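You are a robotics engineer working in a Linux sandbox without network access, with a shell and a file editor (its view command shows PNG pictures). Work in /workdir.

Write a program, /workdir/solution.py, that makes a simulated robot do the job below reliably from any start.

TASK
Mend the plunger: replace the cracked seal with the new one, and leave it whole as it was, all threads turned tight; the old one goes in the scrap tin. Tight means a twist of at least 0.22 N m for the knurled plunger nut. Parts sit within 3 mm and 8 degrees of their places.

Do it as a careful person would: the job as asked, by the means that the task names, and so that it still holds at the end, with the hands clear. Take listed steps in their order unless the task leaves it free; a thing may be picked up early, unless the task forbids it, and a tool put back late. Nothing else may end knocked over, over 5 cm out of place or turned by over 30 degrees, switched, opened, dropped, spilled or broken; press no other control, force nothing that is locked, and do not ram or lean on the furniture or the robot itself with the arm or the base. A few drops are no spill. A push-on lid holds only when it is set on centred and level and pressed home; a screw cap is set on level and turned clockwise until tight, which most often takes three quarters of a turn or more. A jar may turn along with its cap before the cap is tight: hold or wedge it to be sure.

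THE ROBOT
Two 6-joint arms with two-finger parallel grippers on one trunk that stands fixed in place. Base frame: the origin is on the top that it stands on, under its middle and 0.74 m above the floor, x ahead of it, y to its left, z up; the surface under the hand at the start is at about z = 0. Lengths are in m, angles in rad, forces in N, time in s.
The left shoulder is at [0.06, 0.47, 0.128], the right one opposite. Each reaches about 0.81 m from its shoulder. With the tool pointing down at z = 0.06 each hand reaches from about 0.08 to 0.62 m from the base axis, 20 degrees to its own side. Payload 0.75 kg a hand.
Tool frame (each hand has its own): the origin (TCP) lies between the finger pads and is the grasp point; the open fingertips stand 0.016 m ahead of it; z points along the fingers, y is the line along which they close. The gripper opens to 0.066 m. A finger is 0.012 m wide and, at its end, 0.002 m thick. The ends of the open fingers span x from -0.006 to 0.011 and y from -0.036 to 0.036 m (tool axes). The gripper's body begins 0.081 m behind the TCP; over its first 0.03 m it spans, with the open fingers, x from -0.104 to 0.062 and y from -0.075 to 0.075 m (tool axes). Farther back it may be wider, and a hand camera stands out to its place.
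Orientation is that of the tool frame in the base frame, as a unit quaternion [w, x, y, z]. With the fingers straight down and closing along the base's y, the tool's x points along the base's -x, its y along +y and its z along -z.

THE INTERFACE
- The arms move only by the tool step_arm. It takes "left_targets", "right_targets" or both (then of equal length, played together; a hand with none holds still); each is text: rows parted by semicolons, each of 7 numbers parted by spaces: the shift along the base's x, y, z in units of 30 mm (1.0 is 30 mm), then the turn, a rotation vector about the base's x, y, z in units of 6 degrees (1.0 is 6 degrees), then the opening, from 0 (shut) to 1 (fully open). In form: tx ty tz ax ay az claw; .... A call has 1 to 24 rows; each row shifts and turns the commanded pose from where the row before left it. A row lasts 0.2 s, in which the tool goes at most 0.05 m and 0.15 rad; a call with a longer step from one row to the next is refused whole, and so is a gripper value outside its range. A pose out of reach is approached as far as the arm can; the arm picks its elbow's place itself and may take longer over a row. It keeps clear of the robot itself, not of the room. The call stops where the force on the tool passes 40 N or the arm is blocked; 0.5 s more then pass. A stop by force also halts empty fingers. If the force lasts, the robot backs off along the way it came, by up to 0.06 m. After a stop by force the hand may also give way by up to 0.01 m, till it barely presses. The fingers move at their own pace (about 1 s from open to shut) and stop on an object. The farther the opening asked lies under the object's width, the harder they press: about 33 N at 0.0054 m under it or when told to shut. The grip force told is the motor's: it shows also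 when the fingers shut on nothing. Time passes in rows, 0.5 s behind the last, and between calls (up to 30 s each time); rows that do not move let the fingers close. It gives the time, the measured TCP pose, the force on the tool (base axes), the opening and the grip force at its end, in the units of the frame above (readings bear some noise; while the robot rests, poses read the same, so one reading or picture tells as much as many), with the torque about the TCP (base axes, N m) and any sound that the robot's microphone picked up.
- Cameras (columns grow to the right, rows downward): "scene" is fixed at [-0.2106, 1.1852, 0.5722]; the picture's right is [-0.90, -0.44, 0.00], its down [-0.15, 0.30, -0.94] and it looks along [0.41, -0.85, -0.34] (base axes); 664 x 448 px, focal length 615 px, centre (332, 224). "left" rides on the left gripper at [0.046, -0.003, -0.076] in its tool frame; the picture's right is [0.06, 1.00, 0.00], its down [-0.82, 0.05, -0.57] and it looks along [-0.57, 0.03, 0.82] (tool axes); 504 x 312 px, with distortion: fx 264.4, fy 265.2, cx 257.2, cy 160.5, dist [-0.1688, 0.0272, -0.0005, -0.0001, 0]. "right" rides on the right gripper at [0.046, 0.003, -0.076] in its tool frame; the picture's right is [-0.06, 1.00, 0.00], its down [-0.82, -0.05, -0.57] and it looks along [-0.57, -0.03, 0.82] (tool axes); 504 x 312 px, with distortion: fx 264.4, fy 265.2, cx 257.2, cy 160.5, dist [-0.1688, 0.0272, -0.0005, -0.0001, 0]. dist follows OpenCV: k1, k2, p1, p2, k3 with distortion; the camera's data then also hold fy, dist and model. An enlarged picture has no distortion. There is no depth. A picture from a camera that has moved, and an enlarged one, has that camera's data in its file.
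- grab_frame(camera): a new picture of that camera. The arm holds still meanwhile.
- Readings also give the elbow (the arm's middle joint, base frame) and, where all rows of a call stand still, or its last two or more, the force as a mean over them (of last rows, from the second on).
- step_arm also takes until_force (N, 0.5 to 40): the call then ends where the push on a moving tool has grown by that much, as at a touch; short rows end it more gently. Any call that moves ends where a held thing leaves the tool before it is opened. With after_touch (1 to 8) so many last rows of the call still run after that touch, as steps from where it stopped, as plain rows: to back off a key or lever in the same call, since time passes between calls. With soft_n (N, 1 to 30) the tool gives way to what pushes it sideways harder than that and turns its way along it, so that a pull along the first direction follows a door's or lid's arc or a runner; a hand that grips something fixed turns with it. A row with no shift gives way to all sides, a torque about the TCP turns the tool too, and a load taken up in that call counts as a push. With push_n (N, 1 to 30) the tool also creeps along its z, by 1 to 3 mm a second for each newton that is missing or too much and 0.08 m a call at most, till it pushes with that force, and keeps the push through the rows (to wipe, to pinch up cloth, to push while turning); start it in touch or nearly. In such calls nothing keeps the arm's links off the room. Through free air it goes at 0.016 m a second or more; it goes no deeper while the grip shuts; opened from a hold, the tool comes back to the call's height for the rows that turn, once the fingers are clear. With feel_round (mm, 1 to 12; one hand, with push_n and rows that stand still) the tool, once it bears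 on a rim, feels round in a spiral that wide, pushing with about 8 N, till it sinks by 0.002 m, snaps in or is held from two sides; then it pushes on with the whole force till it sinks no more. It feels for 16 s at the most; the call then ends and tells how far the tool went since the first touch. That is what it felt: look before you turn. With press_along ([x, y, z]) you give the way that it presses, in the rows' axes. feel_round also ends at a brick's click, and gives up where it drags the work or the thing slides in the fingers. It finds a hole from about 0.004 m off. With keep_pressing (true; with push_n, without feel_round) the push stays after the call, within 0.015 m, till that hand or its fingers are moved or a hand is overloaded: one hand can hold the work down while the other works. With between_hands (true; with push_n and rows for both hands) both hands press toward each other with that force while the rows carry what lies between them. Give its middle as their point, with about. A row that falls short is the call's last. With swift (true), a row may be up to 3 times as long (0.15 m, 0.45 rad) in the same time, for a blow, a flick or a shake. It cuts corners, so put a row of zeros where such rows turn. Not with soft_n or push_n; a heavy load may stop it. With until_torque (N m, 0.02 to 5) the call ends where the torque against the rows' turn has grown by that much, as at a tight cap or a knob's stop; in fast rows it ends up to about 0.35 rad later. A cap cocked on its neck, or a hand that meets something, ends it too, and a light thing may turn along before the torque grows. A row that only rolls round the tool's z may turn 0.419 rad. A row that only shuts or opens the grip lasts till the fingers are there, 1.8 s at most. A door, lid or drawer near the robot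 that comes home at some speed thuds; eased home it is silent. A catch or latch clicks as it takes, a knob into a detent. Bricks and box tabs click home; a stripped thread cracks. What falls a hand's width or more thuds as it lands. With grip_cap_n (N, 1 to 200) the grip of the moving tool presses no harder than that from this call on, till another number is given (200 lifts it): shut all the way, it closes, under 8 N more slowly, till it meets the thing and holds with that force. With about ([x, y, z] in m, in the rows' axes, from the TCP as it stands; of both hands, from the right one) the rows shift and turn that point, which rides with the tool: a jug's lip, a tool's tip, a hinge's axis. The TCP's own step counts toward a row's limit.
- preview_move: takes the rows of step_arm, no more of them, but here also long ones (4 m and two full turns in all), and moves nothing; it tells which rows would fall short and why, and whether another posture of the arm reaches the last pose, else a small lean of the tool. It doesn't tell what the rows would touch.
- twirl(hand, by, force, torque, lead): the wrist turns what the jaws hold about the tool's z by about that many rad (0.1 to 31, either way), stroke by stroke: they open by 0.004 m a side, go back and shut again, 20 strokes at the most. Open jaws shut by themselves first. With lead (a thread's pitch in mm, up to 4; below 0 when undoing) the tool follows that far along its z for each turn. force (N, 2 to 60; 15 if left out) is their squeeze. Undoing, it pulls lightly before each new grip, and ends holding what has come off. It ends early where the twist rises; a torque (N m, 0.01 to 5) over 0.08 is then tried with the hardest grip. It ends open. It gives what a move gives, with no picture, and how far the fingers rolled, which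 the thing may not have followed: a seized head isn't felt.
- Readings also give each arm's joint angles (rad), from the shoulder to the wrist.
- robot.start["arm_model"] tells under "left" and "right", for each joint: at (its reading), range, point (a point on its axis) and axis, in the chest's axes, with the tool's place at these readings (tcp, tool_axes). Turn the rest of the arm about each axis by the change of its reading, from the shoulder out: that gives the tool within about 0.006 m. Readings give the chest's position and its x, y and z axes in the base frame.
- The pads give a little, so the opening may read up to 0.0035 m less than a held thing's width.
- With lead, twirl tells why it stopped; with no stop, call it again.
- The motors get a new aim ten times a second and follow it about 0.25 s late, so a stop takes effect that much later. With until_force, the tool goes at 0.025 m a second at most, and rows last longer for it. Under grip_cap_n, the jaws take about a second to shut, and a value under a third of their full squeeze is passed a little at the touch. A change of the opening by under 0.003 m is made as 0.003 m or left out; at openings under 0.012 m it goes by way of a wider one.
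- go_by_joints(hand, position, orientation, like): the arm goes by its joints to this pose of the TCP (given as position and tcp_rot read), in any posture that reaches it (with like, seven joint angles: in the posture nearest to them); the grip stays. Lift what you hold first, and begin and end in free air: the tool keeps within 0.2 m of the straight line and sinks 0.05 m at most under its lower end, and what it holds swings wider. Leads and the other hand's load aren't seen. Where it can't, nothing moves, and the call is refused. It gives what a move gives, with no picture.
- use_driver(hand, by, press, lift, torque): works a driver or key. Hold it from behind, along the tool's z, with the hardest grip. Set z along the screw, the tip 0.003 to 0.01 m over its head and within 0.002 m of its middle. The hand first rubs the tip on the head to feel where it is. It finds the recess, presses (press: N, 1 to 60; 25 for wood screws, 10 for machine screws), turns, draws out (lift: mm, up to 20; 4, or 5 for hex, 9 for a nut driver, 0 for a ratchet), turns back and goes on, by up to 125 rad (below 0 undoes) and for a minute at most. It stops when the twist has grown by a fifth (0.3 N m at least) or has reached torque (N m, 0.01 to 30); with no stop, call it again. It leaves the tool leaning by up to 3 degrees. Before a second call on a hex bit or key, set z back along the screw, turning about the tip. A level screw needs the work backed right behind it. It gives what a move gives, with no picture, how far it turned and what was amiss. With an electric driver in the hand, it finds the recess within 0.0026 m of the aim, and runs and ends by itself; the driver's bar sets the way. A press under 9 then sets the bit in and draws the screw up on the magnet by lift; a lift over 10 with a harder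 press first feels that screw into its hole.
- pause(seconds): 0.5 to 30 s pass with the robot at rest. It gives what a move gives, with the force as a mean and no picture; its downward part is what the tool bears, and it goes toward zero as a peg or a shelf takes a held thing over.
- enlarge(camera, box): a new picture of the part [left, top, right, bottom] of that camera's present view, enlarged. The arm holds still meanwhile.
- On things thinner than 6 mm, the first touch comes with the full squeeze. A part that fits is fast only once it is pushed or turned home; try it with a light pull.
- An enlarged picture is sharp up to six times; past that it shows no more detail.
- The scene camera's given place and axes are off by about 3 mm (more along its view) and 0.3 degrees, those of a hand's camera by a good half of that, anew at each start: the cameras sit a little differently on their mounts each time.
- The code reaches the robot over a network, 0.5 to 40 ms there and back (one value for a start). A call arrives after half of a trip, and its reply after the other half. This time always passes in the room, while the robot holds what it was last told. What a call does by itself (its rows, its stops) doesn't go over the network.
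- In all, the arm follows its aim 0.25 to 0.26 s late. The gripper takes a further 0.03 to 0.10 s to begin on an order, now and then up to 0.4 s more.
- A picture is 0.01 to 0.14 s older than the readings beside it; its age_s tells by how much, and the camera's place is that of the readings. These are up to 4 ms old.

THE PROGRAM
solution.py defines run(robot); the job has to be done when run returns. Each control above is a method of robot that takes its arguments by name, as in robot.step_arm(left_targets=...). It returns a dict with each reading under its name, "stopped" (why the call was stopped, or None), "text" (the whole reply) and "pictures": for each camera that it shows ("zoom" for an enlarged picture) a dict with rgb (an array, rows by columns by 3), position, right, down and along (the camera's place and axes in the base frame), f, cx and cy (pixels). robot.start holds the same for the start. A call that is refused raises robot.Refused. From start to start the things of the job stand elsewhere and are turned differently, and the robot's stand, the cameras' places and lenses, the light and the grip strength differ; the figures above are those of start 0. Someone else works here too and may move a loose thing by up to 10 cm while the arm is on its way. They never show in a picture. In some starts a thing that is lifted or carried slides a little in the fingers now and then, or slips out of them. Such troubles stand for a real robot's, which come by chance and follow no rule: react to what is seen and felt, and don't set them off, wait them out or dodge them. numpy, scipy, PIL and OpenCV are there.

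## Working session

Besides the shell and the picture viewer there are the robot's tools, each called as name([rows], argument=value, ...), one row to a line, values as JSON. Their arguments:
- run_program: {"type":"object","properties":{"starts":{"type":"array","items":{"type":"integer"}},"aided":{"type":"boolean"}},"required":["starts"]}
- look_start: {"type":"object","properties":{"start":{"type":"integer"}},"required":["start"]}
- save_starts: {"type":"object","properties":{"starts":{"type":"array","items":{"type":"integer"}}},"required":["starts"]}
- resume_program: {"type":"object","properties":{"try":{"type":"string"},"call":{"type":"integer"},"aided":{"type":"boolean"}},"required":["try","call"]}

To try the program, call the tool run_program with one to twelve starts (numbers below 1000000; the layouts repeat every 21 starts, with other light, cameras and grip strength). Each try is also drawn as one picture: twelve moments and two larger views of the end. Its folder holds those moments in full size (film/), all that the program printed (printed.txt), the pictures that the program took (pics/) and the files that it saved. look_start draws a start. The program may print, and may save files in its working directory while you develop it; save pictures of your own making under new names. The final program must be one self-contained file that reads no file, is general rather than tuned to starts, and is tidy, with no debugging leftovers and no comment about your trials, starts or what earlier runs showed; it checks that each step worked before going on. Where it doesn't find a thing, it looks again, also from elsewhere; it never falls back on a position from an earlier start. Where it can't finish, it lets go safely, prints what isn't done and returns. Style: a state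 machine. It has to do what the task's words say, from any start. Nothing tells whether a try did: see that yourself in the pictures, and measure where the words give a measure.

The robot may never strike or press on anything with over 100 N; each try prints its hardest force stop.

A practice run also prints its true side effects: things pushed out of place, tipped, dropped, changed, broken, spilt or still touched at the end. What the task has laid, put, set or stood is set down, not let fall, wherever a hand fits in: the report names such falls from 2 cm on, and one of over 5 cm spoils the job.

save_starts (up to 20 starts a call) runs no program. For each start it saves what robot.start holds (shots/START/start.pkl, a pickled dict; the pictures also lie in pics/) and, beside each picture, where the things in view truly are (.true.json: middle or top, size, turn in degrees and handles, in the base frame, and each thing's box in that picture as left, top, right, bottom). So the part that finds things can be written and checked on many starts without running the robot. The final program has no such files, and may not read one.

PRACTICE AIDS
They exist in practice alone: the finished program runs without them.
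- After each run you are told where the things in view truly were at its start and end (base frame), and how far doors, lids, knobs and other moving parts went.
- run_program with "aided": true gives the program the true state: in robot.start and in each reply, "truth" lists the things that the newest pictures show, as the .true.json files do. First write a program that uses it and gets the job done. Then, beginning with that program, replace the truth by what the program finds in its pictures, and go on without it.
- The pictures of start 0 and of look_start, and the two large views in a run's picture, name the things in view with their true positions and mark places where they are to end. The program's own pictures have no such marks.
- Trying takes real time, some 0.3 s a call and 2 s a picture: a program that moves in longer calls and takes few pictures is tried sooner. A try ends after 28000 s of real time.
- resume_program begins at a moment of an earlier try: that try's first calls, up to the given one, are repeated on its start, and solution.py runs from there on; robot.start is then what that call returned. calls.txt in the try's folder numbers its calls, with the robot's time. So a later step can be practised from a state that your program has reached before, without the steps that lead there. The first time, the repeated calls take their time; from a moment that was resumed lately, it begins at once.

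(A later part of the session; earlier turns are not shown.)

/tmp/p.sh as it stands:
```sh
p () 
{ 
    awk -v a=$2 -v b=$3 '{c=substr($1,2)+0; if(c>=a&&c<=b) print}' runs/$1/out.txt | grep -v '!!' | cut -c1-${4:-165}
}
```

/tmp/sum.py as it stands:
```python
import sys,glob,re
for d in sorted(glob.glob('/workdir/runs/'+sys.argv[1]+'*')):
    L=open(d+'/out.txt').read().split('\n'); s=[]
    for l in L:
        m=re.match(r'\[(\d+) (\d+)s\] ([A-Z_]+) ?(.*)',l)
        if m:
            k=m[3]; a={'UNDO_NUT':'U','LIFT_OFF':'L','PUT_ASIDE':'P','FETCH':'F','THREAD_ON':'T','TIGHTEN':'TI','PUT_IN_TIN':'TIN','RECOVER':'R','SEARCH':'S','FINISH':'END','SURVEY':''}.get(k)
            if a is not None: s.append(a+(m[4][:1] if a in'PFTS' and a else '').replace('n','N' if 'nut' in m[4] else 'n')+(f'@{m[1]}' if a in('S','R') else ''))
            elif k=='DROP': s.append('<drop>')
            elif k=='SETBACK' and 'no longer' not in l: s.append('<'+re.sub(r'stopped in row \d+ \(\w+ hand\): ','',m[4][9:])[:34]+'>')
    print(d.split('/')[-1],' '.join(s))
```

run_program(starts=[144,146,140,165,186])

```text
start 144: the program ran to its end; ended at 515 s after 457 calls; force stops 0; side effects: none; picture: runs/024_start144/film.png
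truly, at the start (base frame, m): plunger stand middle [0.394, 0.06, 0.065], turned -102.0 degrees; seal middle [0.384, 0.421, 0.017], turned 71.0 degrees; brass spacer middle [0.394, 0.06, 0.073], turned -102.0 degrees; seal middle [0.394, 0.06, 0.094], turned -102.0 degrees; brass follower middle [0.394, 0.06, 0.102], turned -102.0 degrees; knurled plunger nut middle [0.394, 0.06, 0.123], turned -102.0 degrees; cracked seal middle [0.394, 0.06, 0.064], turned -102.0 degrees; scrap tin top [0.329, -0.133, 0.004], turned -69.0 degrees; scrap tin middle [0.329, -0.133, 0.018], turned -69.0 degrees; plunger parts board middle [0.328, 0.341, 0.008], turned -91.0 degrees; plunger leaflet middle [0.621, 0.075, 0.133], turned -90.0 degrees
truly, at the end (base frame, m): plunger stand middle [0.389, 0.06, 0.065], turned -106.0 degrees; seal middle [0.389, 0.059, 0.064], turned 95.0 degrees; brass spacer middle [0.389, 0.06, 0.073], turned -121.0 degrees; seal middle [0.389, 0.06, 0.094], turned -122.0 degrees; brass follower middle [0.388, 0.06, 0.102], turned -106.0 degrees; knurled plunger nut middle [0.389, 0.06, 0.123], turned -56.0 degrees; cracked seal middle [0.33, -0.133, 0.012], turned -77.0 degrees; scrap tin top [0.329, -0.133, 0.004], turned -69.0 degrees; plunger parts board middle [0.328, 0.341, 0.008], turned -91.0 degrees; brown shorts middle [0.311, -0.532, 0.032], its own corners (two of the hem, then the upper outer ends) [[0.268, -0.493, 0.001], [0.288, -0.6, 0.001], [0.316, -0.611, 0.023], [0.225, -0.5, 0.001]], the middle of its top edge [0.324, -0.612, 0.051], 21% lying open; scrap tin middle [0.329, -0.133, 0.018], turned -69.0 degrees
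Done: the new seal is in, the nut is tight and the cracked seal lies in the tin.
cpu 39 looks 75

start 146: the program ran to its end; ended at 519 s after 407 calls; force stops 0; side effects: none; picture: runs/024_start146/film.png
truly, at the start (base frame, m): plunger stand middle [0.409, 0.186, 0.065], turned -106.0 degrees; seal middle [0.443, 0.551, 0.017], turned -164.0 degrees; brass spacer middle [0.409, 0.186, 0.073], turned -106.0 degrees; seal middle [0.409, 0.186, 0.094], turned -106.0 degrees; brass follower middle [0.409, 0.186, 0.102], turned -106.0 degrees; knurled plunger nut middle [0.409, 0.186, 0.123], turned -106.0 degrees; cracked seal middle [0.409, 0.186, 0.064], turned -106.0 degrees; scrap tin top [0.332, 0.006, 0.004], turned -101.0 degrees; brown shorts middle [0.311, -0.382, 0.032], its own corners (two of the hem, then the upper outer ends) [[0.268, -0.343, 0.001], [0.288, -0.45, 0.001], [0.316, -0.461, 0.023], [0.225, -0.35, 0.001]], the middle of its top edge [0.324, -0.462, 0.051], 21% lying open; plunger leaflet middle [0.613, 0.22, 0.133], turned -90.0 degrees; plunger parts board middle [0.333, 0.517, 0.008], turned -90.0 degrees; scrap tin middle [0.332, 0.006, 0.018], turned -101.0 degrees
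truly, at the end (base frame, m): plunger stand middle [0.409, 0.186, 0.065], turned -106.0 degrees; seal middle [0.41, 0.186, 0.064], turned -142.0 degrees; brass spacer middle [0.41, 0.186, 0.073], turned -120.0 degrees; seal middle [0.41, 0.186, 0.094], turned -119.0 degrees; brass follower middle [0.41, 0.186, 0.102], turned -107.0 degrees; knurled plunger nut middle [0.409, 0.186, 0.123], turned 59.0 degrees; cracked seal middle [0.333, 0.009, 0.012], turned -69.0 degrees; scrap tin top [0.332, 0.006, 0.004], turned -101.0 degrees; plunger parts board middle [0.333, 0.517, 0.008], turned -90.0 degrees; brown shorts middle [0.311, -0.382, 0.032], its own corners (two of the hem, then the upper outer ends) [[0.268, -0.343, 0.001], [0.288, -0.45, 0.001], [0.316, -0.461, 0.023], [0.225, -0.35, 0.001]], the middle of its top edge [0.324, -0.462, 0.051], 21% lying open; plunger leaflet middle [0.613, 0.22, 0.133], turned -90.0 degrees; scrap tin middle [0.332, 0.006, 0.018], turned -101.0 degrees
Done: the new seal is in, the nut is tight and the cracked seal lies in the tin.
cpu 57 looks 75

start 140: the program ran to its end; ended at 515 s after 454 calls; force stops 0; side effects: none; picture: runs/024_start140/film.png
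truly, at the start (base frame, m): plunger stand middle [0.383, 0.099, 0.065], turned -71.0 degrees; seal middle [0.406, 0.372, 0.017], turned 20.0 degrees; brass spacer middle [0.383, 0.099, 0.073], turned -71.0 degrees; seal middle [0.383, 0.099, 0.094], turned -71.0 degrees; brass follower middle [0.383, 0.099, 0.102], turned -71.0 degrees; knurled plunger nut middle [0.383, 0.099, 0.123], turned -71.0 degrees; cracked seal middle [0.383, 0.099, 0.064], turned -71.0 degrees; scrap tin top [0.4, -0.089, 0.004], turned -108.0 degrees; scrap tin middle [0.4, -0.089, 0.018], turned -108.0 degrees; plunger leaflet middle [0.613, 0.12, 0.133], turned -90.0 degrees; plunger parts board middle [0.335, 0.397, 0.008], turned -90.0 degrees
truly, at the end (base frame, m): plunger stand middle [0.383, 0.099, 0.065], turned -71.0 degrees; seal middle [0.382, 0.099, 0.064], turned 29.0 degrees; brass spacer middle [0.382, 0.099, 0.073], turned -84.0 degrees; seal middle [0.383, 0.099, 0.094], turned -95.0 degrees; brass follower middle [0.383, 0.098, 0.102], turned -71.0 degrees; knurled plunger nut middle [0.383, 0.099, 0.123], turned 117.0 degrees; cracked seal middle [0.399, -0.09, 0.012], turned -57.0 degrees; scrap tin top [0.4, -0.089, 0.004], turned -108.0 degrees; plunger parts board middle [0.335, 0.397, 0.008], turned -90.0 degrees; brown shorts middle [0.311, -0.482, 0.032], its own corners (two of the hem, then the upper outer ends) [[0.268, -0.443, 0.001], [0.288, -0.55, 0.001], [0.316, -0.561, 0.023], [0.225, -0.45, 0.001]], the middle of its top edge [0.325, -0.562, 0.051], 21% lying open; scrap tin middle [0.4, -0.089, 0.018], turned -108.0 degrees
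Done: the new seal is in, the nut is tight and the cracked seal lies in the tin.
cpu 38 looks 73

start 165: the program ran to its end; ended at 530 s after 468 calls; force stops 0; side effects: none; picture: runs/024_start165/film.png
truly, at the start (base frame, m): plunger stand middle [0.394, 0.06, 0.065], turned -102.0 degrees; seal middle [0.384, 0.421, 0.017], turned 71.0 degrees; brass spacer middle [0.394, 0.06, 0.073], turned -102.0 degrees; seal middle [0.394, 0.06, 0.094], turned -102.0 degrees; brass follower middle [0.394, 0.06, 0.102], turned -102.0 degrees; knurled plunger nut middle [0.394, 0.06, 0.123], turned -102.0 degrees; cracked seal middle [0.394, 0.06, 0.064], turned -102.0 degrees; scrap tin top [0.329, -0.133, 0.004], turned -69.0 degrees; scrap tin middle [0.329, -0.133, 0.018], turned -69.0 degrees; plunger parts board middle [0.328, 0.341, 0.008], turned -91.0 degrees; plunger leaflet middle [0.621, 0.075, 0.133], turned -90.0 degrees
truly, at the end (base frame, m): plunger stand middle [0.39, 0.059, 0.065], turned -105.0 degrees; seal middle [0.39, 0.059, 0.064], turned 85.0 degrees; brass spacer middle [0.391, 0.059, 0.073], turned -120.0 degrees; seal middle [0.39, 0.059, 0.094], turned -127.0 degrees; brass follower middle [0.39, 0.059, 0.102], turned -105.0 degrees; knurled plunger nut middle [0.39, 0.059, 0.123], turned -88.0 degrees; cracked seal middle [0.33, -0.131, 0.012], turned -87.0 degrees; scrap tin top [0.329, -0.133, 0.004], turned -69.0 degrees; plunger parts board middle [0.328, 0.341, 0.008], turned -91.0 degrees; brown shorts middle [0.311, -0.532, 0.032], its own corners (two of the hem, then the upper outer ends) [[0.268, -0.493, 0.001], [0.288, -0.6, 0.001], [0.316, -0.611, 0.023], [0.225, -0.5, 0.001]], the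 middle of its top edge [0.324, -0.612, 0.051], 21% lying open; scrap tin middle [0.329, -0.133, 0.018], turned -69.0 degrees
Done: the new seal is in, the nut is tight and the cracked seal lies in the tin.
cpu 36 looks 74

start 186: the program ran to its end; ended at 559 s after 502 calls; force stops 0; side effects: none; picture: runs/024_start186/film.png
truly, at the start (base frame, m): plunger stand middle [0.394, 0.061, 0.065], turned -102.0 degrees; seal middle [0.383, 0.421, 0.017], turned 71.0 degrees; brass spacer middle [0.394, 0.061, 0.073], turned -102.0 degrees; seal middle [0.394, 0.061, 0.094], turned -102.0 degrees; brass follower middle [0.394, 0.061, 0.102], turned -102.0 degrees; knurled plunger nut middle [0.394, 0.061, 0.123], turned -102.0 degrees; cracked seal middle [0.394, 0.061, 0.064], turned -102.0 degrees; scrap tin top [0.329, -0.133, 0.004], turned -69.0 degrees; scrap tin middle [0.329, -0.133, 0.018], turned -69.0 degrees; plunger parts board middle [0.328, 0.341, 0.008], turned -91.0 degrees; plunger leaflet middle [0.621, 0.075, 0.133], turned -90.0 degrees
truly, at the end (base frame, m): plunger stand middle [0.39, 0.059, 0.065], turned -105.0 degrees; seal middle [0.39, 0.059, 0.064], turned 86.0 degrees; brass spacer middle [0.39, 0.059, 0.073], turned -121.0 degrees; seal middle [0.39, 0.059, 0.094], turned -122.0 degrees; brass follower middle [0.39, 0.059, 0.102], turned -105.0 degrees; knurled plunger nut middle [0.39, 0.059, 0.123], turned -70.0 degrees; cracked seal middle [0.33, -0.135, 0.012], turned -173.0 degrees; scrap tin top [0.329, -0.133, 0.004], turned -69.0 degrees; plunger parts board middle [0.328, 0.341, 0.008], turned -91.0 degrees; brown shorts middle [0.311, -0.532, 0.032], its own corners (two of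 the hem, then the upper outer ends) [[0.268, -0.493, 0.001], [0.288, -0.6, 0.001], [0.316, -0.611, 0.023], [0.225, -0.5, 0.001]], the middle of its top edge [0.325, -0.612, 0.051], 21% lying open; scrap tin middle [0.329, -0.133, 0.018], turned -69.0 degrees
Done: the new seal is in, the nut is tight and the cracked seal lies in the tin.
cpu 49 looks 82
```

```bash
cd /workdir; python3 /tmp/sum.py 024; for d in runs/024*; do echo -n "$(basename $d): "; awk '/FETCH nut/{f=1} /TIGHTEN/{f=0} f' $d/out.txt | grep -E "hold|start_nut|PUT_ASIDE" | sed -E 's/.* (p-?[0-9.]+) .*/\1/; s/.*start_nut (True|False).*/[\1]/; s/.*PUT_ASIDE.*/<P>/' | tr '\n' ' '; echo; done; awk '/TIGHTEN/{f=1} /FETCH cracked/{f=0} f' runs/024_start144/out.txt | grep -E "roll|pull_tight|sight" | tail -32 | cut -c1-120
```

```text
024_start140  Sn@5 U PN L Pf L Pu L Ps L Pc Fn Tn Fs Ts Fu Tu Ff Tf FN TN TI Fc TIN END
024_start144  Sn@5 U PN L Pf L Pu L Ps L Pc Fn Tn Fs Ts Fu Tu Ff Tf FN TN TI Fc TIN END
024_start146  Sn@5 U PN L Pf L Pu L Ps L Pc Fn Tn Fs Ts Fu Tu Ff Tf FN TN TI Fc Sc@384 Fc TIN END
024_start165  Sn@5 U PN L Pf L Pu L Ps L Pc Fn Tn Fs Ts Fu Tu Ff Tf FN TN TI Fc TIN END
024_start186  Sn@5 U PN L Pf L Pu L Ps L Pc Fn Tn Fs Ts Fu Tu Ff Tf FN TN TI Fc Sc@477 Fc TIN END
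024_start140: p-0.7 p-0.8 p-3.2 p-3.2 p-4.9 [True] 
024_start144: p-2.1 p-2.6 p-4.0 p-4.2 p-4.1 p-4.1 p-4.2 p-6.5 [True] 
024_start146: p0.6 p-2.0 p-4.8 p-4.4 p-4.3 [True] 
024_start165: p0.3 p-2.3 p-2.4 p-0.6 p0.4 [True] 
024_start186: p0.3 p-1.3 p-3.0 p-3.4 p-3.6 p-2.5 [True] 
[405 459s]    roll 2.43 T 0.09 [388.2  60.  130.3]
[406 460s]    roll 2.25 T 0.07 [388.3  60.  130.4]
[407 460s]    roll 2.07 T 0.09 [388.4  60.  130.4]
[408 461s]    roll 1.89 T 0.07 [388.5  59.9 130.4]
[409 462s]    roll 1.7 T 0.07 [388.5  59.9 130.4]
[410 462s]    roll 1.53 T 0.05 [388.6  59.8 130.3]
[411 463s]    roll 1.34 T 0.06 [388.6  59.8 130.3]
[412 464s]    roll 1.17 T 0.06 [388.6  59.7 130.3]
[413 465s]    roll 0.99 T 0.06 [388.6  59.6 130.3]
[414 465s]    roll 0.81 T 0.08 [388.6  59.5 130.3]
[415 466s]    roll 0.63 T 0.05 [388.6  59.4 130.2]
[416 467s]    roll 0.44 T 0.1 [388.7  59.3 130.1]
[417 468s]    roll 0.26 T 0.07 [388.7  59.3 130. ]
[418 468s]    roll 0.09 T 0.03 [388.6  59.2 130. ]
[419 469s]    roll -0.09 T 0.08 [388.6  59.2 130. ]
[420 470s]    roll -0.27 T 0.04 [388.5  59.2 129.9]
[421 470s]    roll -0.45 T 0.06 [388.4  59.2 129.9]
[422 471s]    roll -0.64 T 0.04 [388.3  59.2 129.9]
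[423 472s]    roll -0.81 T 0.05 [388.3  59.2 129.9]
[424 473s]    roll -1.0 T 0.07 [388.2  59.2 129.9]
[425 474s]    roll -1.17 T 0.08 [388.   59.3 130.2]
[426 474s]    roll -1.35 T 0.06 [388.   59.4 130.2]
[427 475s]    roll -1.53 T 0.14 [387.9  59.4 130.2]
[428 476s]    roll -1.7 T 0.24 [387.9  59.5 130.2]
[429 477s]    roll -1.74 T 0.29 [387.9  59.5 130.2]
[430 477s]    roll -1.78 T 0.33 [387.9  59.5 130.2]
[431 478s]    roll -1.82 T 0.39 [387.9  59.6 130.2]
[432 479s]    roll -1.85 T 0.44 [388.1  59.7 130.2]
[433 480s]    roll -1.89 T 0.49 [388.2  59.7 130.2]
[434 480s]    roll -1.89 T 0.04 [388.2  59.7 130.2]
[434 480s]    pull_tight True
[439 484s]    sight True s0.86/409 [388.1  59.6] rise -0.8 [0.1 0.3 0. ] 
```

```bash
cd /workdir; for s in 144 165 186; do echo $s; grep -E "sight True|^\[[0-9]+ [0-9]+s\] [A-Z_]{3,}" runs/024_start$s/out.txt | sed -E 's/^\[([0-9]+) [0-9]+s\] +sight True s[^ ]* \[ *([-0-9.]+) +([-0-9.]+) *\].*/\1:\2,\3/; s/^\[[0-9]+ [0-9]+s\] ([A-Z_]+).*/\1/' | tr '\n' ' '; echo; done
```

```text
144
SURVEY SEARCH UNDO_NUT 16:394.2,60.4 18:393.1,60.2 21:393.7,59.8 30:394.4,60.2 40:394.3,60.2 52:394.2,60. 57:394.3,59.8 66:394.,60.1 74:394.3,60.1 81:393.9,59.8 PUT_ASIDE LIFT_OFF 94:393.4,60.6 PUT_ASIDE LIFT_OFF 115:393.7,60.3 PUT_ASIDE LIFT_OFF 131:393.8,60.2 PUT_ASIDE LIFT_OFF 150:393.6,60.1 PUT_ASIDE FETCH THREAD_ON 173:393.2,60.2 181:393.3,60. 186:393.4,60.1 192:393.9,59.8 FETCH THREAD_ON 201:393.,60.1 206:392.9,60.1 213:393.3,60.1 FETCH THREAD_ON 223:393.2,59.9 232:393.,59.7 238:393.7,60.1 FETCH THREAD_ON 249:393.,61. 256:392.6,60.9 260:392.6,60.9 263:392.8,60.9 270:393.,60.7 FETCH THREAD_ON 280:393.2,60.9 284:393.8,60.6 292:393.4,60.5 300:393.9,60.7 308:393.6,60.8 310:393.,61.4 316:389.,60. TIGHTEN 320:389.2,59.2 331:389.1,59.4 341:389.2,59.2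 352:389.,59.6 362:389.2,59.2 394:389.,59.1 439:388.1,59.6 FETCH PUT_IN_TIN FINISH 
165
SURVEY SEARCH UNDO_NUT 12:394.4,59.8 14:393.5,59.7 17:392.7,59.7 26:392.5,59.5 37:392.4,59.4 48:392.2,59.3 61:392.4,59.5 68:392.2,59.7 75:392.,59.6 82:392.1,59.9 PUT_ASIDE LIFT_OFF 95:393.,60.2 PUT_ASIDE LIFT_OFF 111:392.9,59.5 PUT_ASIDE LIFT_OFF 127:393.4,59.7 PUT_ASIDE LIFT_OFF 147:393.5,59.3 PUT_ASIDE FETCH THREAD_ON 171:393.1,59.7 180:392.7,59.8 188:392.7,59.9 192:392.4,60.4 194:392.4,60.3 200:393.2,59.1 FETCH THREAD_ON 209:391.9,60. 216:391.5,60. 223:392.8,59.6 FETCH THREAD_ON 234:393.5,59.2 243:394.1,59.2 251:394.4,59.4 253:394.4,59.1 260:393.3,58.9 FETCH THREAD_ON 273:392.7,60. 282:392.7,60.5 290:392.6,60.2 292:392.6,60.4 299:392.5,60. FETCH THREAD_ON 309:393.,60.5 318:392.4,60.2 320:391.8,60.3 329:392.,59.7 TIGHTEN 333:391.7,60.1 343:389.1,58.9 356:389.4,59. 367:389.,58.7 379:389.3,58.8 407:389.1,58.8 447:389.6,58.5 FETCH PUT_IN_TIN FINISH 
186
SURVEY SEARCH UNDO_NUT 12:394.3,59.5 14:393.4,59.3 17:392.5,59.9 25:392.8,59.9 32:392.6,60.6 39:392.8,60. 46:392.7,60. 58:392.8,60. 67:392.8,60.2 76:392.7,60.3 PUT_ASIDE LIFT_OFF 89:393.4,59.7 PUT_ASIDE LIFT_OFF 107:393.5,59.8 PUT_ASIDE LIFT_OFF 121:393.6,59.3 PUT_ASIDE LIFT_OFF 139:393.6,59.5 PUT_ASIDE FETCH THREAD_ON 161:393.3,58.8 167:393.1,59.3 175:393.2,59.1 183:393.6,59. 187:392.8,59.6 193:393.6,59.2 FETCH THREAD_ON 206:394.,58.6 215:393.6,58.2 219:393.5,59.2 227:393.7,58.4 233:393.3,59.1 FETCH THREAD_ON 243:393.9,58.9 251:393.6,58.3 258:393.9,58.5 270:393.8,58.6 272:393.4,58.4 279:393.3,59.4 FETCH THREAD_ON 288:393.2,59. 297:392.7,58.8 303:392.7,58.7 310:393.1,58.4 FETCH THREAD_ON 320:393.,58.9 329:393.1,58.9 336:393.2,58.9 338:392.9,59.8 346:392.7,59.9 TIGHTEN 350:393.,60.4 360:389.,58.4 374:388.9,58.8 387:388.8,58.5 397:388.8,58.8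 434:388.6,58.8 472:389.,57.7 FETCH SEARCH FETCH PUT_IN_TIN FINISH 
```

```bash
cd /workdir; ls runs/024_start144 runs/024_start144/film; ls start0 start0/pics; cat start0/pics/000_scene.json | head -50
```

```text
runs/024_start144:
calls.txt
ck.pkl
film
film.png
log.pkl
moves.txt
out.txt
pics
printed.txt
solution.py
start.pkl

runs/024_start144/film:
00_0s.png
01_31s.png
02_56s.png
03_80s.png
04_102s.png
05_130s.png
06_174s.png
07_220s.png
08_273s.png
09_339s.png
10_426s.png
11_515s.png
start0:
pics

start0/pics:
000_left.json
000_left.png
000_right.json
000_right.png
000_scene.json
000_scene.png
{"position": [-0.2106, 1.1852, 0.5722], "right": [-0.8977, -0.4406, 0.0], "down": [-0.1484, 0.3023, -0.9416], "along": [0.4149, -0.8452, -0.3368], "f": 615.4, "cx": 332.0, "cy": 224.0, "age_s": 0.044}
```

```bash
cd /workdir; . /tmp/p.sh; p 024_start144 308 331 170; sed -n '/^\[311 /,/^\[330 /p' runs/024_start144/moves.txt | cut -c1-200; echo; p 024_start165 329 345 170;  sed -n '/^\[330 /,/^\[345 /p' runs/024_start165/moves.txt | cut -c1-200
```

```text
[308 350s]    hold True [ 3.9  0.2 18.1] p-4.1 s0.98/131 gap 0.033
[308 350s]    sight True s0.88/391 [393.6  60.8] rise -0.9 [-0.2  0.5 -0. ] foot [  1.1   0.5 134.2] 
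[309 352s]    roll 2.79 T -0.01 [395.2  60.1 151. ]
[310 352s]    hold True [ 3.9  0.2 18.1] p-4.2 s0.96/131 gap 0.033
[310 352s]    sight True s0.82/321 [393.   61.4] rise -1.1 [-0.3  0.7 -0. ] foot [  4.7  -5.6 132.8] 
[312 354s]    settle [-3.5  3.7 -0.4] -> [ 0.1  0.1 -0.9] 2
[314 361s]    roll -2.79 T 0.03 [384.5  61.6 145. ]
[316 362s]    hold True [ 6.1  0.2 18.7] p-6.5 s0.94/134 gap 0.0323
[316 362s]    sight True s0.79/343 [389.  60.] rise -0.5 [-0.1  0.5  0. ] foot [  0.3  -0.6 125.7] 
[316 362s]    start_nut True [  0.3  -0.6 125.7]
[316 362s]    release nut [389.1  59.6 125.4] t2/144 lead [-11.3  29.3  13.9  -1.3 -25.4  -1.2]
[317 363s] TIGHTEN nut
[320 368s]    sight True s0.80/403 [389.2  59.2] rise -0.3 [-0.1 -0.1 -0. ] 
[320 368s]    on_rod nut True [ -0.   -0.6 126.1] s0.91/129
[323 370s]    settle [0.3 0.3 4.4] -> [ 0.5 -0.6 -0.3] 2
[324 371s]    take nut [ 0.8 -0.  14.1] p0 0.0326 32.7
[326 376s]    roll -2.78 T 0.04 [388.4  59.3 139.2]
[327 377s]    roll -2.79 T 0.01 [388.4  59.3 139.1]
[327 377s]    pull_tight False
[327 377s]    release nut [389.2  58.8 124.8] t1/149 lead [  0.2 -11.9  -2.2  -0.5   6.8   4.7]
[331 382s]    sight True s0.80/394 [389.1  59.4] rise -0.9 [-0.3 -0.  -0. ] 
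[331 382s]    on_rod nut True [ -0.3  -0.4 123.8] s0.97/147
[311 354s] follow l rows 2 [391.9  64.2 152.2] q[0.89, 0.69, 0.0, 0.78, -0.02, 1.73, 2.79] F[-17.2  21.7  -8.4] gap 33.0 trim[-1.9 -2.8  0.   1.5  5.  -2. ]
[312 354s] follow l rows 1 [392.3  63.8 152.3] q[0.89, 0.7, 0.0, 0.77, -0.02, 1.74, 2.79] F[-16.1  22.1  -6.8] gap 33.0 trim[-0.3 -0.9 -1.5  1.   4.5 -2. ]
[313 355s] follow l rows 3 [392.9  63.  146.5] q[0.89, 0.69, 0.0, 0.8, -0.02, 1.7, 2.79] F[ 18.  -23.    9.8] gap 32.9 trim[-0.3 -0.9 10.   1.  -5.  -2. ]
[314 361s] roll l rows 19 [384.5  61.6 146.1] q[0.9, 0.68, 0.0, 0.82, -0.0, 1.71, -2.79] F[ 2.1 -8.4  5.2] gap 32.3 trim[-0.3 -0.9 10.   1.  -5.  -2. ]
[315 362s] follow l rows 3 [385.1  61.7 145.3] q[0.88, 0.68, 0.0, 0.83, 0.04, 1.7, -2.81] F[ 1.9 -7.8 23.2] gap 32.3 trim[-0.3 -0.9 10.   1.  -5.  -2. ]
[317 363s] grip l rows 1 [391.4  63.1 135.7] q[0.87, 0.7, 0.0, 0.83, 0.04, 1.68, -2.81] F[-3.9  2.8  3.2] gap 43.3 trim[-0.3 -0.9 10.   1.  -5.  -2. ]
[318 364s] grip l rows 1 [392.3  62.9 131.2] q[0.87, 0.7, 0.0, 0.84, 0.04, 1.66, -2.81] F[ 6.9 -7.5  6.9] gap 50.3 trim[-0.3 -0.9 10.   1.  -5.  -2. ]
[319 368s] roll l rows 15 [391.6  63.8 131.4] q[0.87, 0.7, 0.0, 0.84, 0.04, 1.67, 2.79] F[-14.5  17.4  -6.2] gap 50.3 trim[-0.3 -0.9 10.   1.  -5.  -2. ]
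[321 368s] follow l rows 1 [388.7  58.8 135.5] q[0.9, 0.64, 0.0, 0.92, 0.0, 1.58, 2.81] F[ 16.9 -21.4   4. ] gap 50.3 trim[-0.3 -0.9 10.   1.  -5.  -2. ]
[322 369s] follow l rows 1 [387.5  60.2 136.1] q[0.9, 0.64, 0.0, 0.93, 0.0, 1.58, 2.81] F[ 6.  -5.6 -4.2] gap 50.3 trim[ 1.  -6.4  3.6  1.3  3.7  0.3]
[323 370s] follow l rows 1 [388.5  59.7 140.2] q[0.9, 0.63, 0.0, 0.93, -0.0, 1.58, 2.81] F[ 6.5 -6.  -3.9] gap 50.3 trim[ 1.  -8.6  3.6  1.3  1.7  0.3]
[324 371s] grip l rows 1 [388.2  59.2 140.5] q[0.9, 0.63, 0.0, 0.93, -0.0, 1.58, 2.81] F[ 0.5  1.3 -4.3] gap 32.6 trim[ 1.  -8.7  3.6  1.3 -2.5  0.3]
[325 372s] follow l rows 1 [388.2  59.2 140.4] q[0.9, 0.62, 0.0, 0.94, -0.0, 1.57, 2.81] F[ 13.9 -16.4   0.8] gap 32.6 trim[ 1.  -8.7  3.6  1.3 -2.5  0.3]
[326 376s] roll l rows 15 [388.4  59.3 139.5] q[0.9, 0.62, 0.0, 0.94, -0.0, 1.56, -2.78] F[ 4.6 -5.3 -1.6] gap 32.3 trim[ 1.  -8.7  3.6  1.3 -2.5  0.3]
[327 377s] roll l rows 1 [388.4  59.3 139.4] q[0.9, 0.62, 0.0, 0.94, -0.0, 1.56, -2.79] F[  9.7 -12.    0.3] gap 32.3 trim[ 1.  -8.7  3.6  1.3 -2.5  0.3]
[328 378s] grip l rows 1 [388.4  59.2 139.7] q[0.9, 0.62, 0.0, 0.94, -0.0, 1.56, -2.79] F[  8.8 -11.4  -0.1] gap 43.3 trim[ 1.  -8.7  3.6  1.3 -2.5  0.3]
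[329 378s] grip l rows 1 [388.4  59.2 140. ] q[0.9, 0.62, 0.0, 0.94, -0.0, 1.56, -2.79] F[  8.5 -11.7  -0.9] gap 50.3 trim[ 1.  -8.7  3.6  1.3 -2.5  0.3]
[330 382s] roll l rows 14 [388.6  58.7 142.1] q[0.9, 0.62, 0.0, 0.94, -0.0, 1.56, 2.78] F[ 10.1 -13.4  -0.2] gap 50.3 trim[ 1.  -8.7  3.6  1.3 -2.5  0.3]

[329 377s]    hold True [-1.5  0.  17.9] p0.4 s0.94/130 gap 0.0322
[329 377s]    sight True s0.84/306 [392.   59.7] rise 0.0 [-0.2  0.3  0. ] foot [  0.8  -0.5 126.7] 
[329 377s]    start_nut True [  0.8  -0.5 126.7]
[329 377s]    release nut [392.8  59.1 126.7] t0/135 lead [-0.4 31.   1.6  6.1  7.2  6. ]
[330 378s] TIGHTEN nut
[333 382s]    sight True s0.85/393 [391.7  60.1] rise -0.4 [0.  0.2 0. ] 
[333 382s]    on_rod nut True [  0.3  -0.4 125.8] s0.93/147
[335 384s]    settle [-0.9  0.9  3.6] -> [-0.2 -0.7 -0.9] 2
[336 385s]    take nut [ 1.3  0.  14.6] p-0 0.0327 33.5
[338 389s]    roll -2.78 T 0.04 [389.7  59.1 139.4]
[339 390s]    roll -2.79 T -0.02 [389.8  59.1 139.4]
[339 390s]    pull_tight False
[339 390s]    release nut [390.8  58.4 124.7] t0/57 lead [-4.8 -7.8 -4.9  0.   3.6 10.4]
[343 395s]    sight True s0.83/386 [389.1  58.9] rise -0.6 [-0.   0.3  0. ] 
[343 395s]    on_rod nut True [  0.3  -0.4 124. ] s0.93/146
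[330 378s] grip l rows 1 [393.8  58.8 136.6] q[0.89, 0.66, 0.0, 0.89, 0.0, 1.6, -2.8] F[-11.8  15.6  -4.5] gap 43.2 trim[  0.7   6.5 -10.   -2.6   5.   -2.4]
[331 379s] grip l rows 1 [393.8  58.8 136.6] q[0.89, 0.66, 0.0, 0.89, 0.0, 1.6, -2.8] F[-11.   14.1  -5. ] gap 50.2 trim[  0.7   6.5 -10.   -2.6   5.   -2.4]
[332 382s] roll l rows 14 [393.5  59.1 136.1] q[0.89, 0.66, 0.0, 0.89, 0.0, 1.6, 2.79] F[-7.4  9.  -2.7] gap 50.2 trim[  0.7   6.5 -10.   -2.6   5.   -2.4]
[334 383s] follow l rows 1 [392.6  60.1 137.7] q[0.89, 0.65, 0.0, 0.89, 0.0, 1.6, 2.79] F[ 18.6 -21.9   4. ] gap 50.2 trim[  0.7   6.5 -10.   -2.6   5.   -2.4]
[335 384s] follow l rows 1 [392.   60.9 140.6] q[0.89, 0.65, 0.0, 0.9, 0.0, 1.6, 2.79] F[ 17.9 -22.2   3.6] gap 50.2 trim[  0.7   6.5 -10.   -2.6   8.7  -1.4]
[336 385s] grip l rows 1 [392.5  61.2 140.8] q[0.88, 0.65, 0.0, 0.9, 0.01, 1.6, 2.79] F[ 19.2 -22.6   2.3] gap 32.7 trim[  0.7   6.5 -10.   -0.9  11.1  -1.4]
[337 386s] follow l rows 1 [392.5  61.3 140.7] q[0.88, 0.64, 0.0, 0.92, 0.01, 1.59, 2.79] F[ 18.  -22.1   7.8] gap 32.7 trim[  0.7   6.5 -10.   -0.9  11.1  -1.4]
[338 389s] roll l rows 14 [389.7  59.1 139.8] q[0.89, 0.64, 0.0, 0.92, 0.01, 1.59, -2.78] F[-2.7  0.9 -2.5] gap 32.2 trim[  0.7   6.5 -10.   -0.9  11.1  -1.4]
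[339 390s] roll l rows 1 [389.8  59.1 139.8] q[0.89, 0.64, 0.0, 0.92, 0.01, 1.59, -2.79] F[-0.2 -2.2 -2.4] gap 32.2 trim[  0.7   6.5 -10.   -0.9  11.1  -1.4]
[340 391s] grip l rows 1 [389.9  60.1 139.6] q[0.89, 0.64, 0.0, 0.92, 0.01, 1.59, -2.79] F[ 15.4 -19.    4.8] gap 43.2 trim[  0.7   6.5 -10.   -0.9  11.1  -1.4]
[341 392s] grip l rows 1 [390.   60.3 139.7] q[0.89, 0.64, 0.0, 0.92, 0.01, 1.59, -2.78] F[ 10.6 -11.8   1.8] gap 50.2 trim[  0.7   6.5 -10.   -0.9  11.1  -1.4]
[342 395s] roll l rows 14 [391.   60.  143.7] q[0.89, 0.64, 0.0, 0.9, 0.01, 1.6, 2.79] F[-4.5  6.  -4.6] gap 50.2 trim[  0.7   6.5 -10.   -0.9  11.1  -1.4]
[344 396s] follow l rows 1 [389.6  58.5 138.3] q[0.89, 0.65, 0.0, 0.9, 0.02, 1.6, 2.79] F[-5.4  5.4  1. ] gap 50.2 trim[  0.7   6.5 -10.   -0.9  11.1  -1.4]
[345 397s] follow l rows 1 [390.9  59.6 135.3] q[0.89, 0.64, 0.0, 0.92, -0.0, 1.58, 2.79] F[ 18.7 -22.2   5.5] gap 50.2 trim[  1.7   6.2 -10.   -5.5  11.1  -1.4]
```

View /workdir/runs/024_start144/film.png

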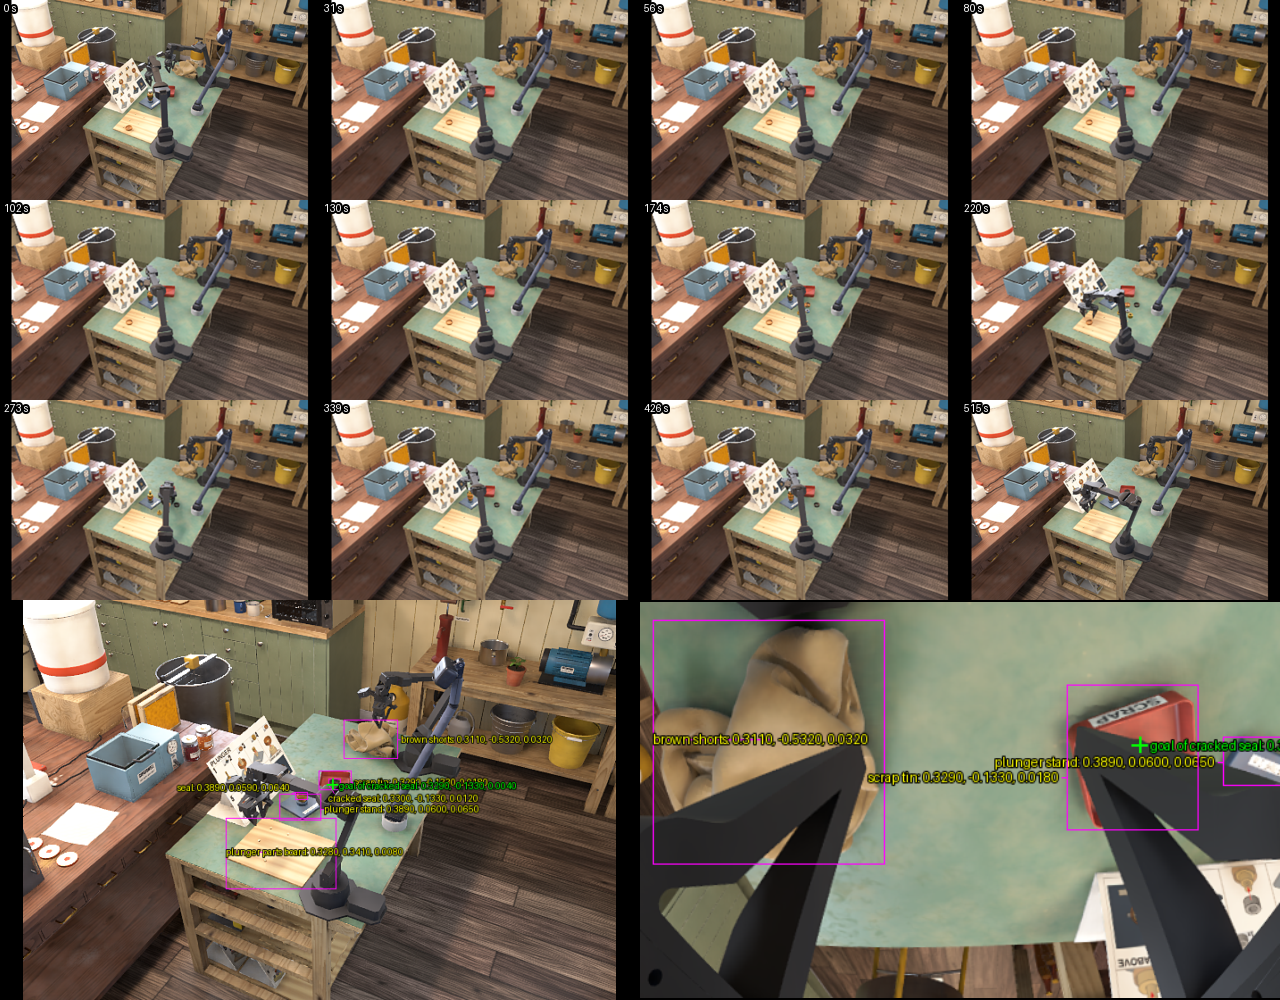

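```bash
cd /workdir; cat > /tmp/drift.py <<'E'
import sys,glob,re,numpy as np
for pat in sys.argv[1:]:
  for d in sorted(glob.glob('/workdir/runs/'+pat+'*')):
    st='';P=[]
    for l in open(d+'/out.txt'):
        m=re.match(r'\[(\d+) (\d+)s\] ([A-Z_]{3,}) ?(.*)',l)
        if m: st=m[3]+('N' if m[3]=='THREAD_ON' and 'nut' in m[4] else '')
        m=re.match(r'\[(\d+) \d+s\] +sight True \S+ \[ *([-\d.]+) +([-\d.]+) *\]',l)
        if m: P.append((st,np.array([float(m[2]),float(m[3])])))
    def at(s,k): 
        x=[p for t,p in P if t==s]; return x[k]
    a=at('UNDO_NUT',0); b=at('UNDO_NUT',-1); c=at('THREAD_ONN',0); e=at('THREAD_ONN',-1); f=at('TIGHTEN',-1)
    n=np.linalg.norm
    print(d.split('/')[-1],'reach %.0f'%n(a-[60,470]),'undo %.1f mid %.1f start %.1f tighten %.1f total %.1f'%(n(b-a),n(c-b),n(e-c),n(f-e),n(f-a)))
E
python3 /tmp/drift.py 022 023 024
```

```text
022_start105 reach 494 undo 2.2 mid 1.0 start 1.4 tighten 1.4 total 2.0
022_start107 reach 521 undo 0.7 mid 0.8 start 0.2 tighten 0.6 total 0.5
022_start109 reach 496 undo 0.8 mid 1.1 start 0.8 tighten 0.9 total 0.6
022_start111 reach 484 undo 1.5 mid 0.4 start 1.8 tighten 19.3 total 18.7
022_start113 reach 473 undo 1.5 mid 0.7 start 0.9 tighten 1.8 total 1.9
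022_start114 reach 482 undo 0.5 mid 0.2 start 1.1 tighten 0.8 total 0.1
022_start116 reach 458 undo 0.5 mid 0.8 start 0.9 tighten 0.8 total 0.5
022_start118 reach 538 undo 1.3 mid 1.1 start 1.1 tighten 0.9 total 0.6
022_start120 reach 471 undo 2.1 mid 1.3 start 0.5 tighten 0.9 total 1.7
022_start122 reach 481 undo 0.6 mid 1.4 start 1.6 tighten 1.2 total 1.6
022_start124 reach 522 undo 1.0 mid 0.4 start 0.7 tighten 2.7 total 2.2
022_start125 reach 451 undo 0.4 mid 0.9 start 0.2 tighten 0.2 total 0.7
023_start111 reach 484 undo 1.8 mid 1.7 start 2.1 tighten 1.1 total 1.1
023_start127 reach 439 undo 2.1 mid 0.2 start 0.5 tighten 0.4 total 2.2
023_start129 reach 486 undo 1.1 mid 0.9 start 0.1 tighten 0.6 total 0.5
023_start131 reach 480 undo 3.7 mid 2.7 start 1.8 tighten 2.0 total 2.5
023_start133 reach 526 undo 1.2 mid 1.2 start 1.0 tighten 1.0 total 0.2
023_start136 reach 466 undo 0.8 mid 0.3 start 0.7 tighten 0.3 total 1.8
023_start138 reach 474 undo 0.5 mid 0.6 start 0.3 tighten 0.8 total 0.6
023_start140 reach 494 undo 2.1 mid 1.3 start 0.4 tighten 0.1 total 1.6
023_start142 reach 466 undo 0.7 mid 0.6 start 0.1 tighten 0.4 total 0.2
023_start144 reach 529 undo 0.3 mid 0.5 start 0.9 tighten 0.9 total 0.8
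023_start146 reach 454 undo 2.2 mid 1.0 start 0.9 tighten 0.9 total 2.5
023_start153 reach 483 undo 0.9 mid 1.1 start 2.8 tighten 3.6 total 3.1
024_start140 reach 493 undo 1.0 mid 0.9 start 1.2 tighten 0.9 total 0.2
024_start144 reach 529 undo 0.7 mid 1.3 start 4.3 tighten 1.0 total 6.2
024_start146 reach 454 undo 2.2 mid 1.4 start 1.1 tighten 0.7 total 2.8
024_start165 reach 529 undo 2.3 mid 1.1 start 1.3 tighten 2.7 total 5.0
024_start186 reach 529 undo 1.8 mid 1.4 start 1.0 tighten 4.3 total 5.6
```

```bash
cd /workdir; cat dev/geo.py dev/find.py
```

```text
"""Mends the plunger: replaces its cracked seal with the new one and puts the cracked one in the scrap tin.

The left hand unscrews the nut, lifts the rings off the rod one by one and stands them on bare table.
It then threads the new seal and the kept rings back on in their order and turns the nut tight.
The right hand takes the cracked seal to the tin.

Things are found by fitting models of their edges to the hand cameras' pictures. The stand, which
is upright on the table, also shows how far the tool's true pose lies from the arm's readings.
Job is the state machine; a step that fails raises Setback, after which it takes stock and goes on.
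"""

import itertools

import cv2
import numpy as np
from scipy.ndimage import maximum_filter1d
from scipy.spatial.transform import Rotation

MM = 0.001
DEG = np.pi / 180
UP = np.array([0.0, 0.0, 1.0])
FLIP = np.diag([-1.0, 1.0, -1.0])


# ---------------------------------------------------------------- frames

def rot(vector):
    return cv2.Rodrigues(np.asarray(vector, float))[0]


def rotvec(matrix):
    return Rotation.from_matrix(matrix).as_rotvec()


def frame(position=(0, 0, 0), rotation=np.eye(3)):
    pose = np.eye(4)
    pose[:3, :3] = rotation
    pose[:3, 3] = position
    return pose


def inv(pose):
    return frame(-pose[:3, :3].T @ pose[:3, 3], pose[:3, :3].T)


def apply(pose, points):
    return np.asarray(points, float) @ pose[:3, :3].T + pose[:3, 3]


def unit(vector):
    vector = np.asarray(vector, float)
    return vector / (np.linalg.norm(vector, axis=-1, keepdims=True) + 1e-12)


def swing(start, end):
    """The shortest rotation that takes one direction to another."""
    axis = np.cross(unit(start), unit(end))
    return rot(unit(axis) * np.arctan2(np.linalg.norm(axis), unit(start) @ unit(end)))


def apart(first, second):
    """The distance and the angle between two poses."""
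    return np.linalg.norm((first - second)[:3, 3]), np.linalg.norm(rotvec(first[:3, :3] @ second[:3, :3].T))


def wrap(angle):
    return (angle + np.pi) % (2 * np.pi) - np.pi


def turned(yaw, tilt=0.0):
    """A rotation that tips the z axis back by tilt, as seen by one who faces along yaw."""
    return rot(UP * yaw) @ rot([0, -tilt, 0])


def tilt_of(rotation, yaw):
    x, _, z = rotation[:3, 2] @ turned(yaw)
    return float(np.arctan2(-x, z))


def attitude(yaw=0.0, lean=0.0):
    """The tool's rotation with the camera facing along yaw, and the fingers down or leaning that way."""
    return turned(yaw, lean) @ FLIP


# ---------------------------------------------------------------- finding things on the table

HUES = {"grey": (0.0, 0.04), "table": (-0.09, -0.24), "wood": (0.25, -0.41),
        "orange": (0.47, -0.58), "red": (0.68, -0.22), "brass": (0.25, -0.95)}
TOP = np.array([[0.0, -0.45], [0.60, 0.72]])


def on_top(points, margin=0.0):
    return np.all((points[..., :2] > TOP[0] - margin) & (points[..., :2] < TOP[1] + margin), axis=-1)


def hue_names(hues):
    """The nearest named colour for each pair log(red / green), log(blue / green)."""
    gaps = ((hues[..., None, :] - np.array(list(HUES.values()), np.float32)) ** 2).sum(-1)
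    return np.array(list(HUES))[gaps.argmin(-1)]


def colours_of(view, shape, pose):
    """Which of brass, orange and grey the part that shows at this pose can be; glare leaves two of them."""
    pixels = view.pixels(apply(inv(view.eye) @ pose, shape.core()))
    red, blue = np.median(view.sample(view.hues, pixels), axis=0)
    if red < 0.2 and np.median(view.sample(view.smooth, pixels).max(-1)) > 240:
        return {"brass", "grey" if blue > -0.42 else "orange"}
    return {"grey" if blue > -0.42 else "brass" if red + blue < -0.35 else "orange"}


class Plan:
    """A picture laid flat on the level plane at height z."""

    def __init__(self, view, z, area, step):
        x, y = np.meshgrid(*(np.arange(low, high, step) for low, high in np.transpose(area)), indexing="ij")
        self.view, self.points = view, np.stack([x, y, np.full(x.shape, z)], -1)
        local = apply(inv(view.eye), self.points)
        self.pixels = view.pixels(local)
        distance = np.linalg.norm(local, axis=-1)
        self.seen = view.shows(self.pixels) & (local[..., 2] > 0.5 * distance) & (view.eye[2, 3] - z > 0.2 * distance)

    def colours(self):
        return hue_names(self.view.sample(self.view.hues, self.pixels))

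    def brightness(self):
        return self.view.sample(self.view.smooth, self.pixels).mean(-1)

    def grain(self):
        """The edges' directions as complex numbers of twice their angle, up to 1 long."""
        tones = self.view.sample(self.view.tones, self.pixels)
        slope = cv2.Sobel(tones, -1, 0, 1) / 4 + 1j * cv2.Sobel(tones, -1, 1, 0) / 4
        inside = cv2.erode(self.seen.astype(np.uint8), np.ones((3, 3)))
        return (slope ** 2).sum(-1) / ((np.abs(slope) ** 2).sum(-1) + 12.0 ** 2) * inside


def correlate(image, kernel):
    return cv2.filter2D(image.astype(np.float32), -1, kernel.astype(np.float32), borderType=cv2.BORDER_CONSTANT)


def disc(radius, step):
    """A square of offsets round a middle, as complex numbers."""
    span = np.arange(-int(radius / step), int(radius / step) + 1) * step
    return span[:, None] + 1j * span[None]


def find_square(view, colour, half, z):
    """How well (0 to 1) a square of this colour shows in the picture, and its pose."""
    step = 3 * MM
    plan = Plan(view, z, TOP, step)
    colours, brightness = plan.colours(), plan.brightness()
    alike, table = colours == colour, plan.seen & (colours == "table")
    if colour == "grey" and table.any():
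        alike &= brightness < 1.6 * np.median(brightness[table])
    votes, best = np.where(alike, 1.0, -1.0) * plan.seen, (0.0, np.eye(4))
    for yaw in np.arange(0, 90, 4) * DEG:
        offsets = disc(1.5 * (half + 0.02), step) * np.exp(-1j * yaw)
        out = np.maximum(np.abs(offsets.real), np.abs(offsets.imag)) - half
        inner, outer = (out < 0) & (out > -0.03), (out > 0) & (out < 0.02)
        scores = correlate(votes + 0.6 * plan.seen, inner / inner.sum() - 0.7 * outer / outer.sum()) / 1.88
        at = np.unravel_index(scores.argmax(), scores.shape)
        if scores[at] > best[0]:
            best = float(scores[at]), frame(plan.points[at] * [1, 1, 0], rot(UP * yaw))
    return best


def find_shape(view, shape, spot, reach, rotations=None):
    """For each rotation: how well the shape's edges show at rest within reach of a spot, and its pose there."""
    step, half, level, eye = 1.25 * MM, 44, spot[2] + 0.012, view.eye[:3, 3]
    span = (int(reach / step) + half) * step
    plan = Plan(view, level, [spot[:2] - span, spot[:2] + span + step / 2], step)
    grain = plan.grain()
    grain = cv2.GaussianBlur(np.dstack([grain.real, grain.imag]).astype(np.float32), (0, 0), 0.7)
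    if np.abs(grain).max() < 0.25:
        return []

    def cast(points):
        flat = eye + (points - eye) * ((level - eye[2]) / (points[:, 2] - eye[2]))[:, None] - spot
        return (flat[:, 0] + 1j * flat[:, 1]) / step

    found = []
    for rotation in rotations or shape.attitudes(eye - spot):
        pose = shape.resting(spot, rotation)
        own_eye = apply(inv(pose), eye)
        points, tangents, _ = shape.edges(own_eye)
        keep = ~shape.hides(points, own_eye)
        cells = cast(apply(pose, points[keep]))
        across = np.exp(2j * np.angle(1j * (cast(apply(pose, (points + tangents * 1e-4)[keep])) - cells)))
        at = np.clip(np.rint([cells.real, cells.imag]).astype(int) + half, 0, 2 * half)
        kernel = np.zeros((2 * half + 1, 2 * half + 1, 2), np.float32)
        weights = shares(cells, 1.6)
        across *= weights / np.sqrt(weights.sum())
        np.add.at(kernel, tuple(at), np.c_[across.real, across.imag])
        scores = cv2.matchTemplate(grain, kernel, cv2.TM_CCORR)
        row, column = np.unravel_index(scores.argmax(), scores.shape)
        shift = (plan.points[row + half, column + half] - spot) * [1, 1, 0]
        found.append((float(scores[row, column]), frame(shift) @ pose))
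    return sorted(found, key=lambda match: -match[0])


def fit_shape(view, shape, spot, reach):
    """The best fit of a shape that lies within reach of a spot, whichever way up."""
    tiles = int(np.ceil(reach / (0.12 * np.linalg.norm(view.eye[:3, 3] - spot))))
    span = (np.arange(tiles) * 2 + 1 - tiles) * reach / tiles
    matches = [match for shift in itertools.product(span, span, (2 * MM, 13 * MM))
               for match in find_shape(view, shape, spot * [1, 1, 0] + shift, reach / tiles)]
    matches.sort(key=lambda match: -match[0])
    flat = [pose for _, pose in matches if abs(pose[2, 2]) > 0.9]
    lying = [pose for _, pose in matches if abs(pose[2, 2]) < 0.9]
    fits = [PartFit(view, shape, pose) for pose in flat[:8] + lying[:8]]
    return max(fits, key=lambda fit: fit.evidence, default=None)


class Table:
    """Where the table has been seen to be bare."""

    STEP = 4 * MM

    def __init__(self):
        self.bare = None

    def note(self, view):
        plan = Plan(view, 0.0, TOP, self.STEP)
        if self.bare is None:
            self.bare, self.points = np.zeros(plan.seen.shape, bool), plan.points
        self.bare[plan.seen] = (plan.colours() == "table")[plan.seen]

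    def room(self, taken):
        """Each place's distance from the nearest thing; taken lists more of them (middle, radius)."""
        bare = cv2.medianBlur(self.bare.astype(np.uint8), 3)
        room = cv2.distanceTransform(np.pad(bare, 1), cv2.DIST_L2, 5)[1:-1, 1:-1] * self.STEP
        for middle, radius in taken:
            room = np.minimum(room, np.linalg.norm(self.points[..., :2] - middle[:2], axis=-1) - radius)
        return room


class Clutter:
    """The known things on the table, as upright blocks with rounded corners."""

    def __init__(self):
        self.blocks = []

    def add(self, pose, top, radius, half=(0, 0)):
        self.blocks.append((inv(pose)[:2], top, radius, np.array(half)))

    def heights(self, points, margin):
        """How high the things stand within a margin of each point."""
        heights = np.zeros(points.shape[:-1])
        for back, top, radius, half in self.blocks:
            out = np.maximum(np.abs(points @ back[:, :3].T + back[:, 3]) - half, 0)
            heights = np.maximum(heights, top * (np.hypot(out[..., 0], out[..., 1]) < radius + margin))
        return heights

    def depths(self, poses, points, margin, floor=0.0):
        """For each pose, how far it would have to rise for these points to clear everything."""
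        placed = np.array([apply(pose, points) for pose in poses])
        return (np.maximum(self.heights(placed, margin), floor) - placed[..., 2]).max(-1)
```

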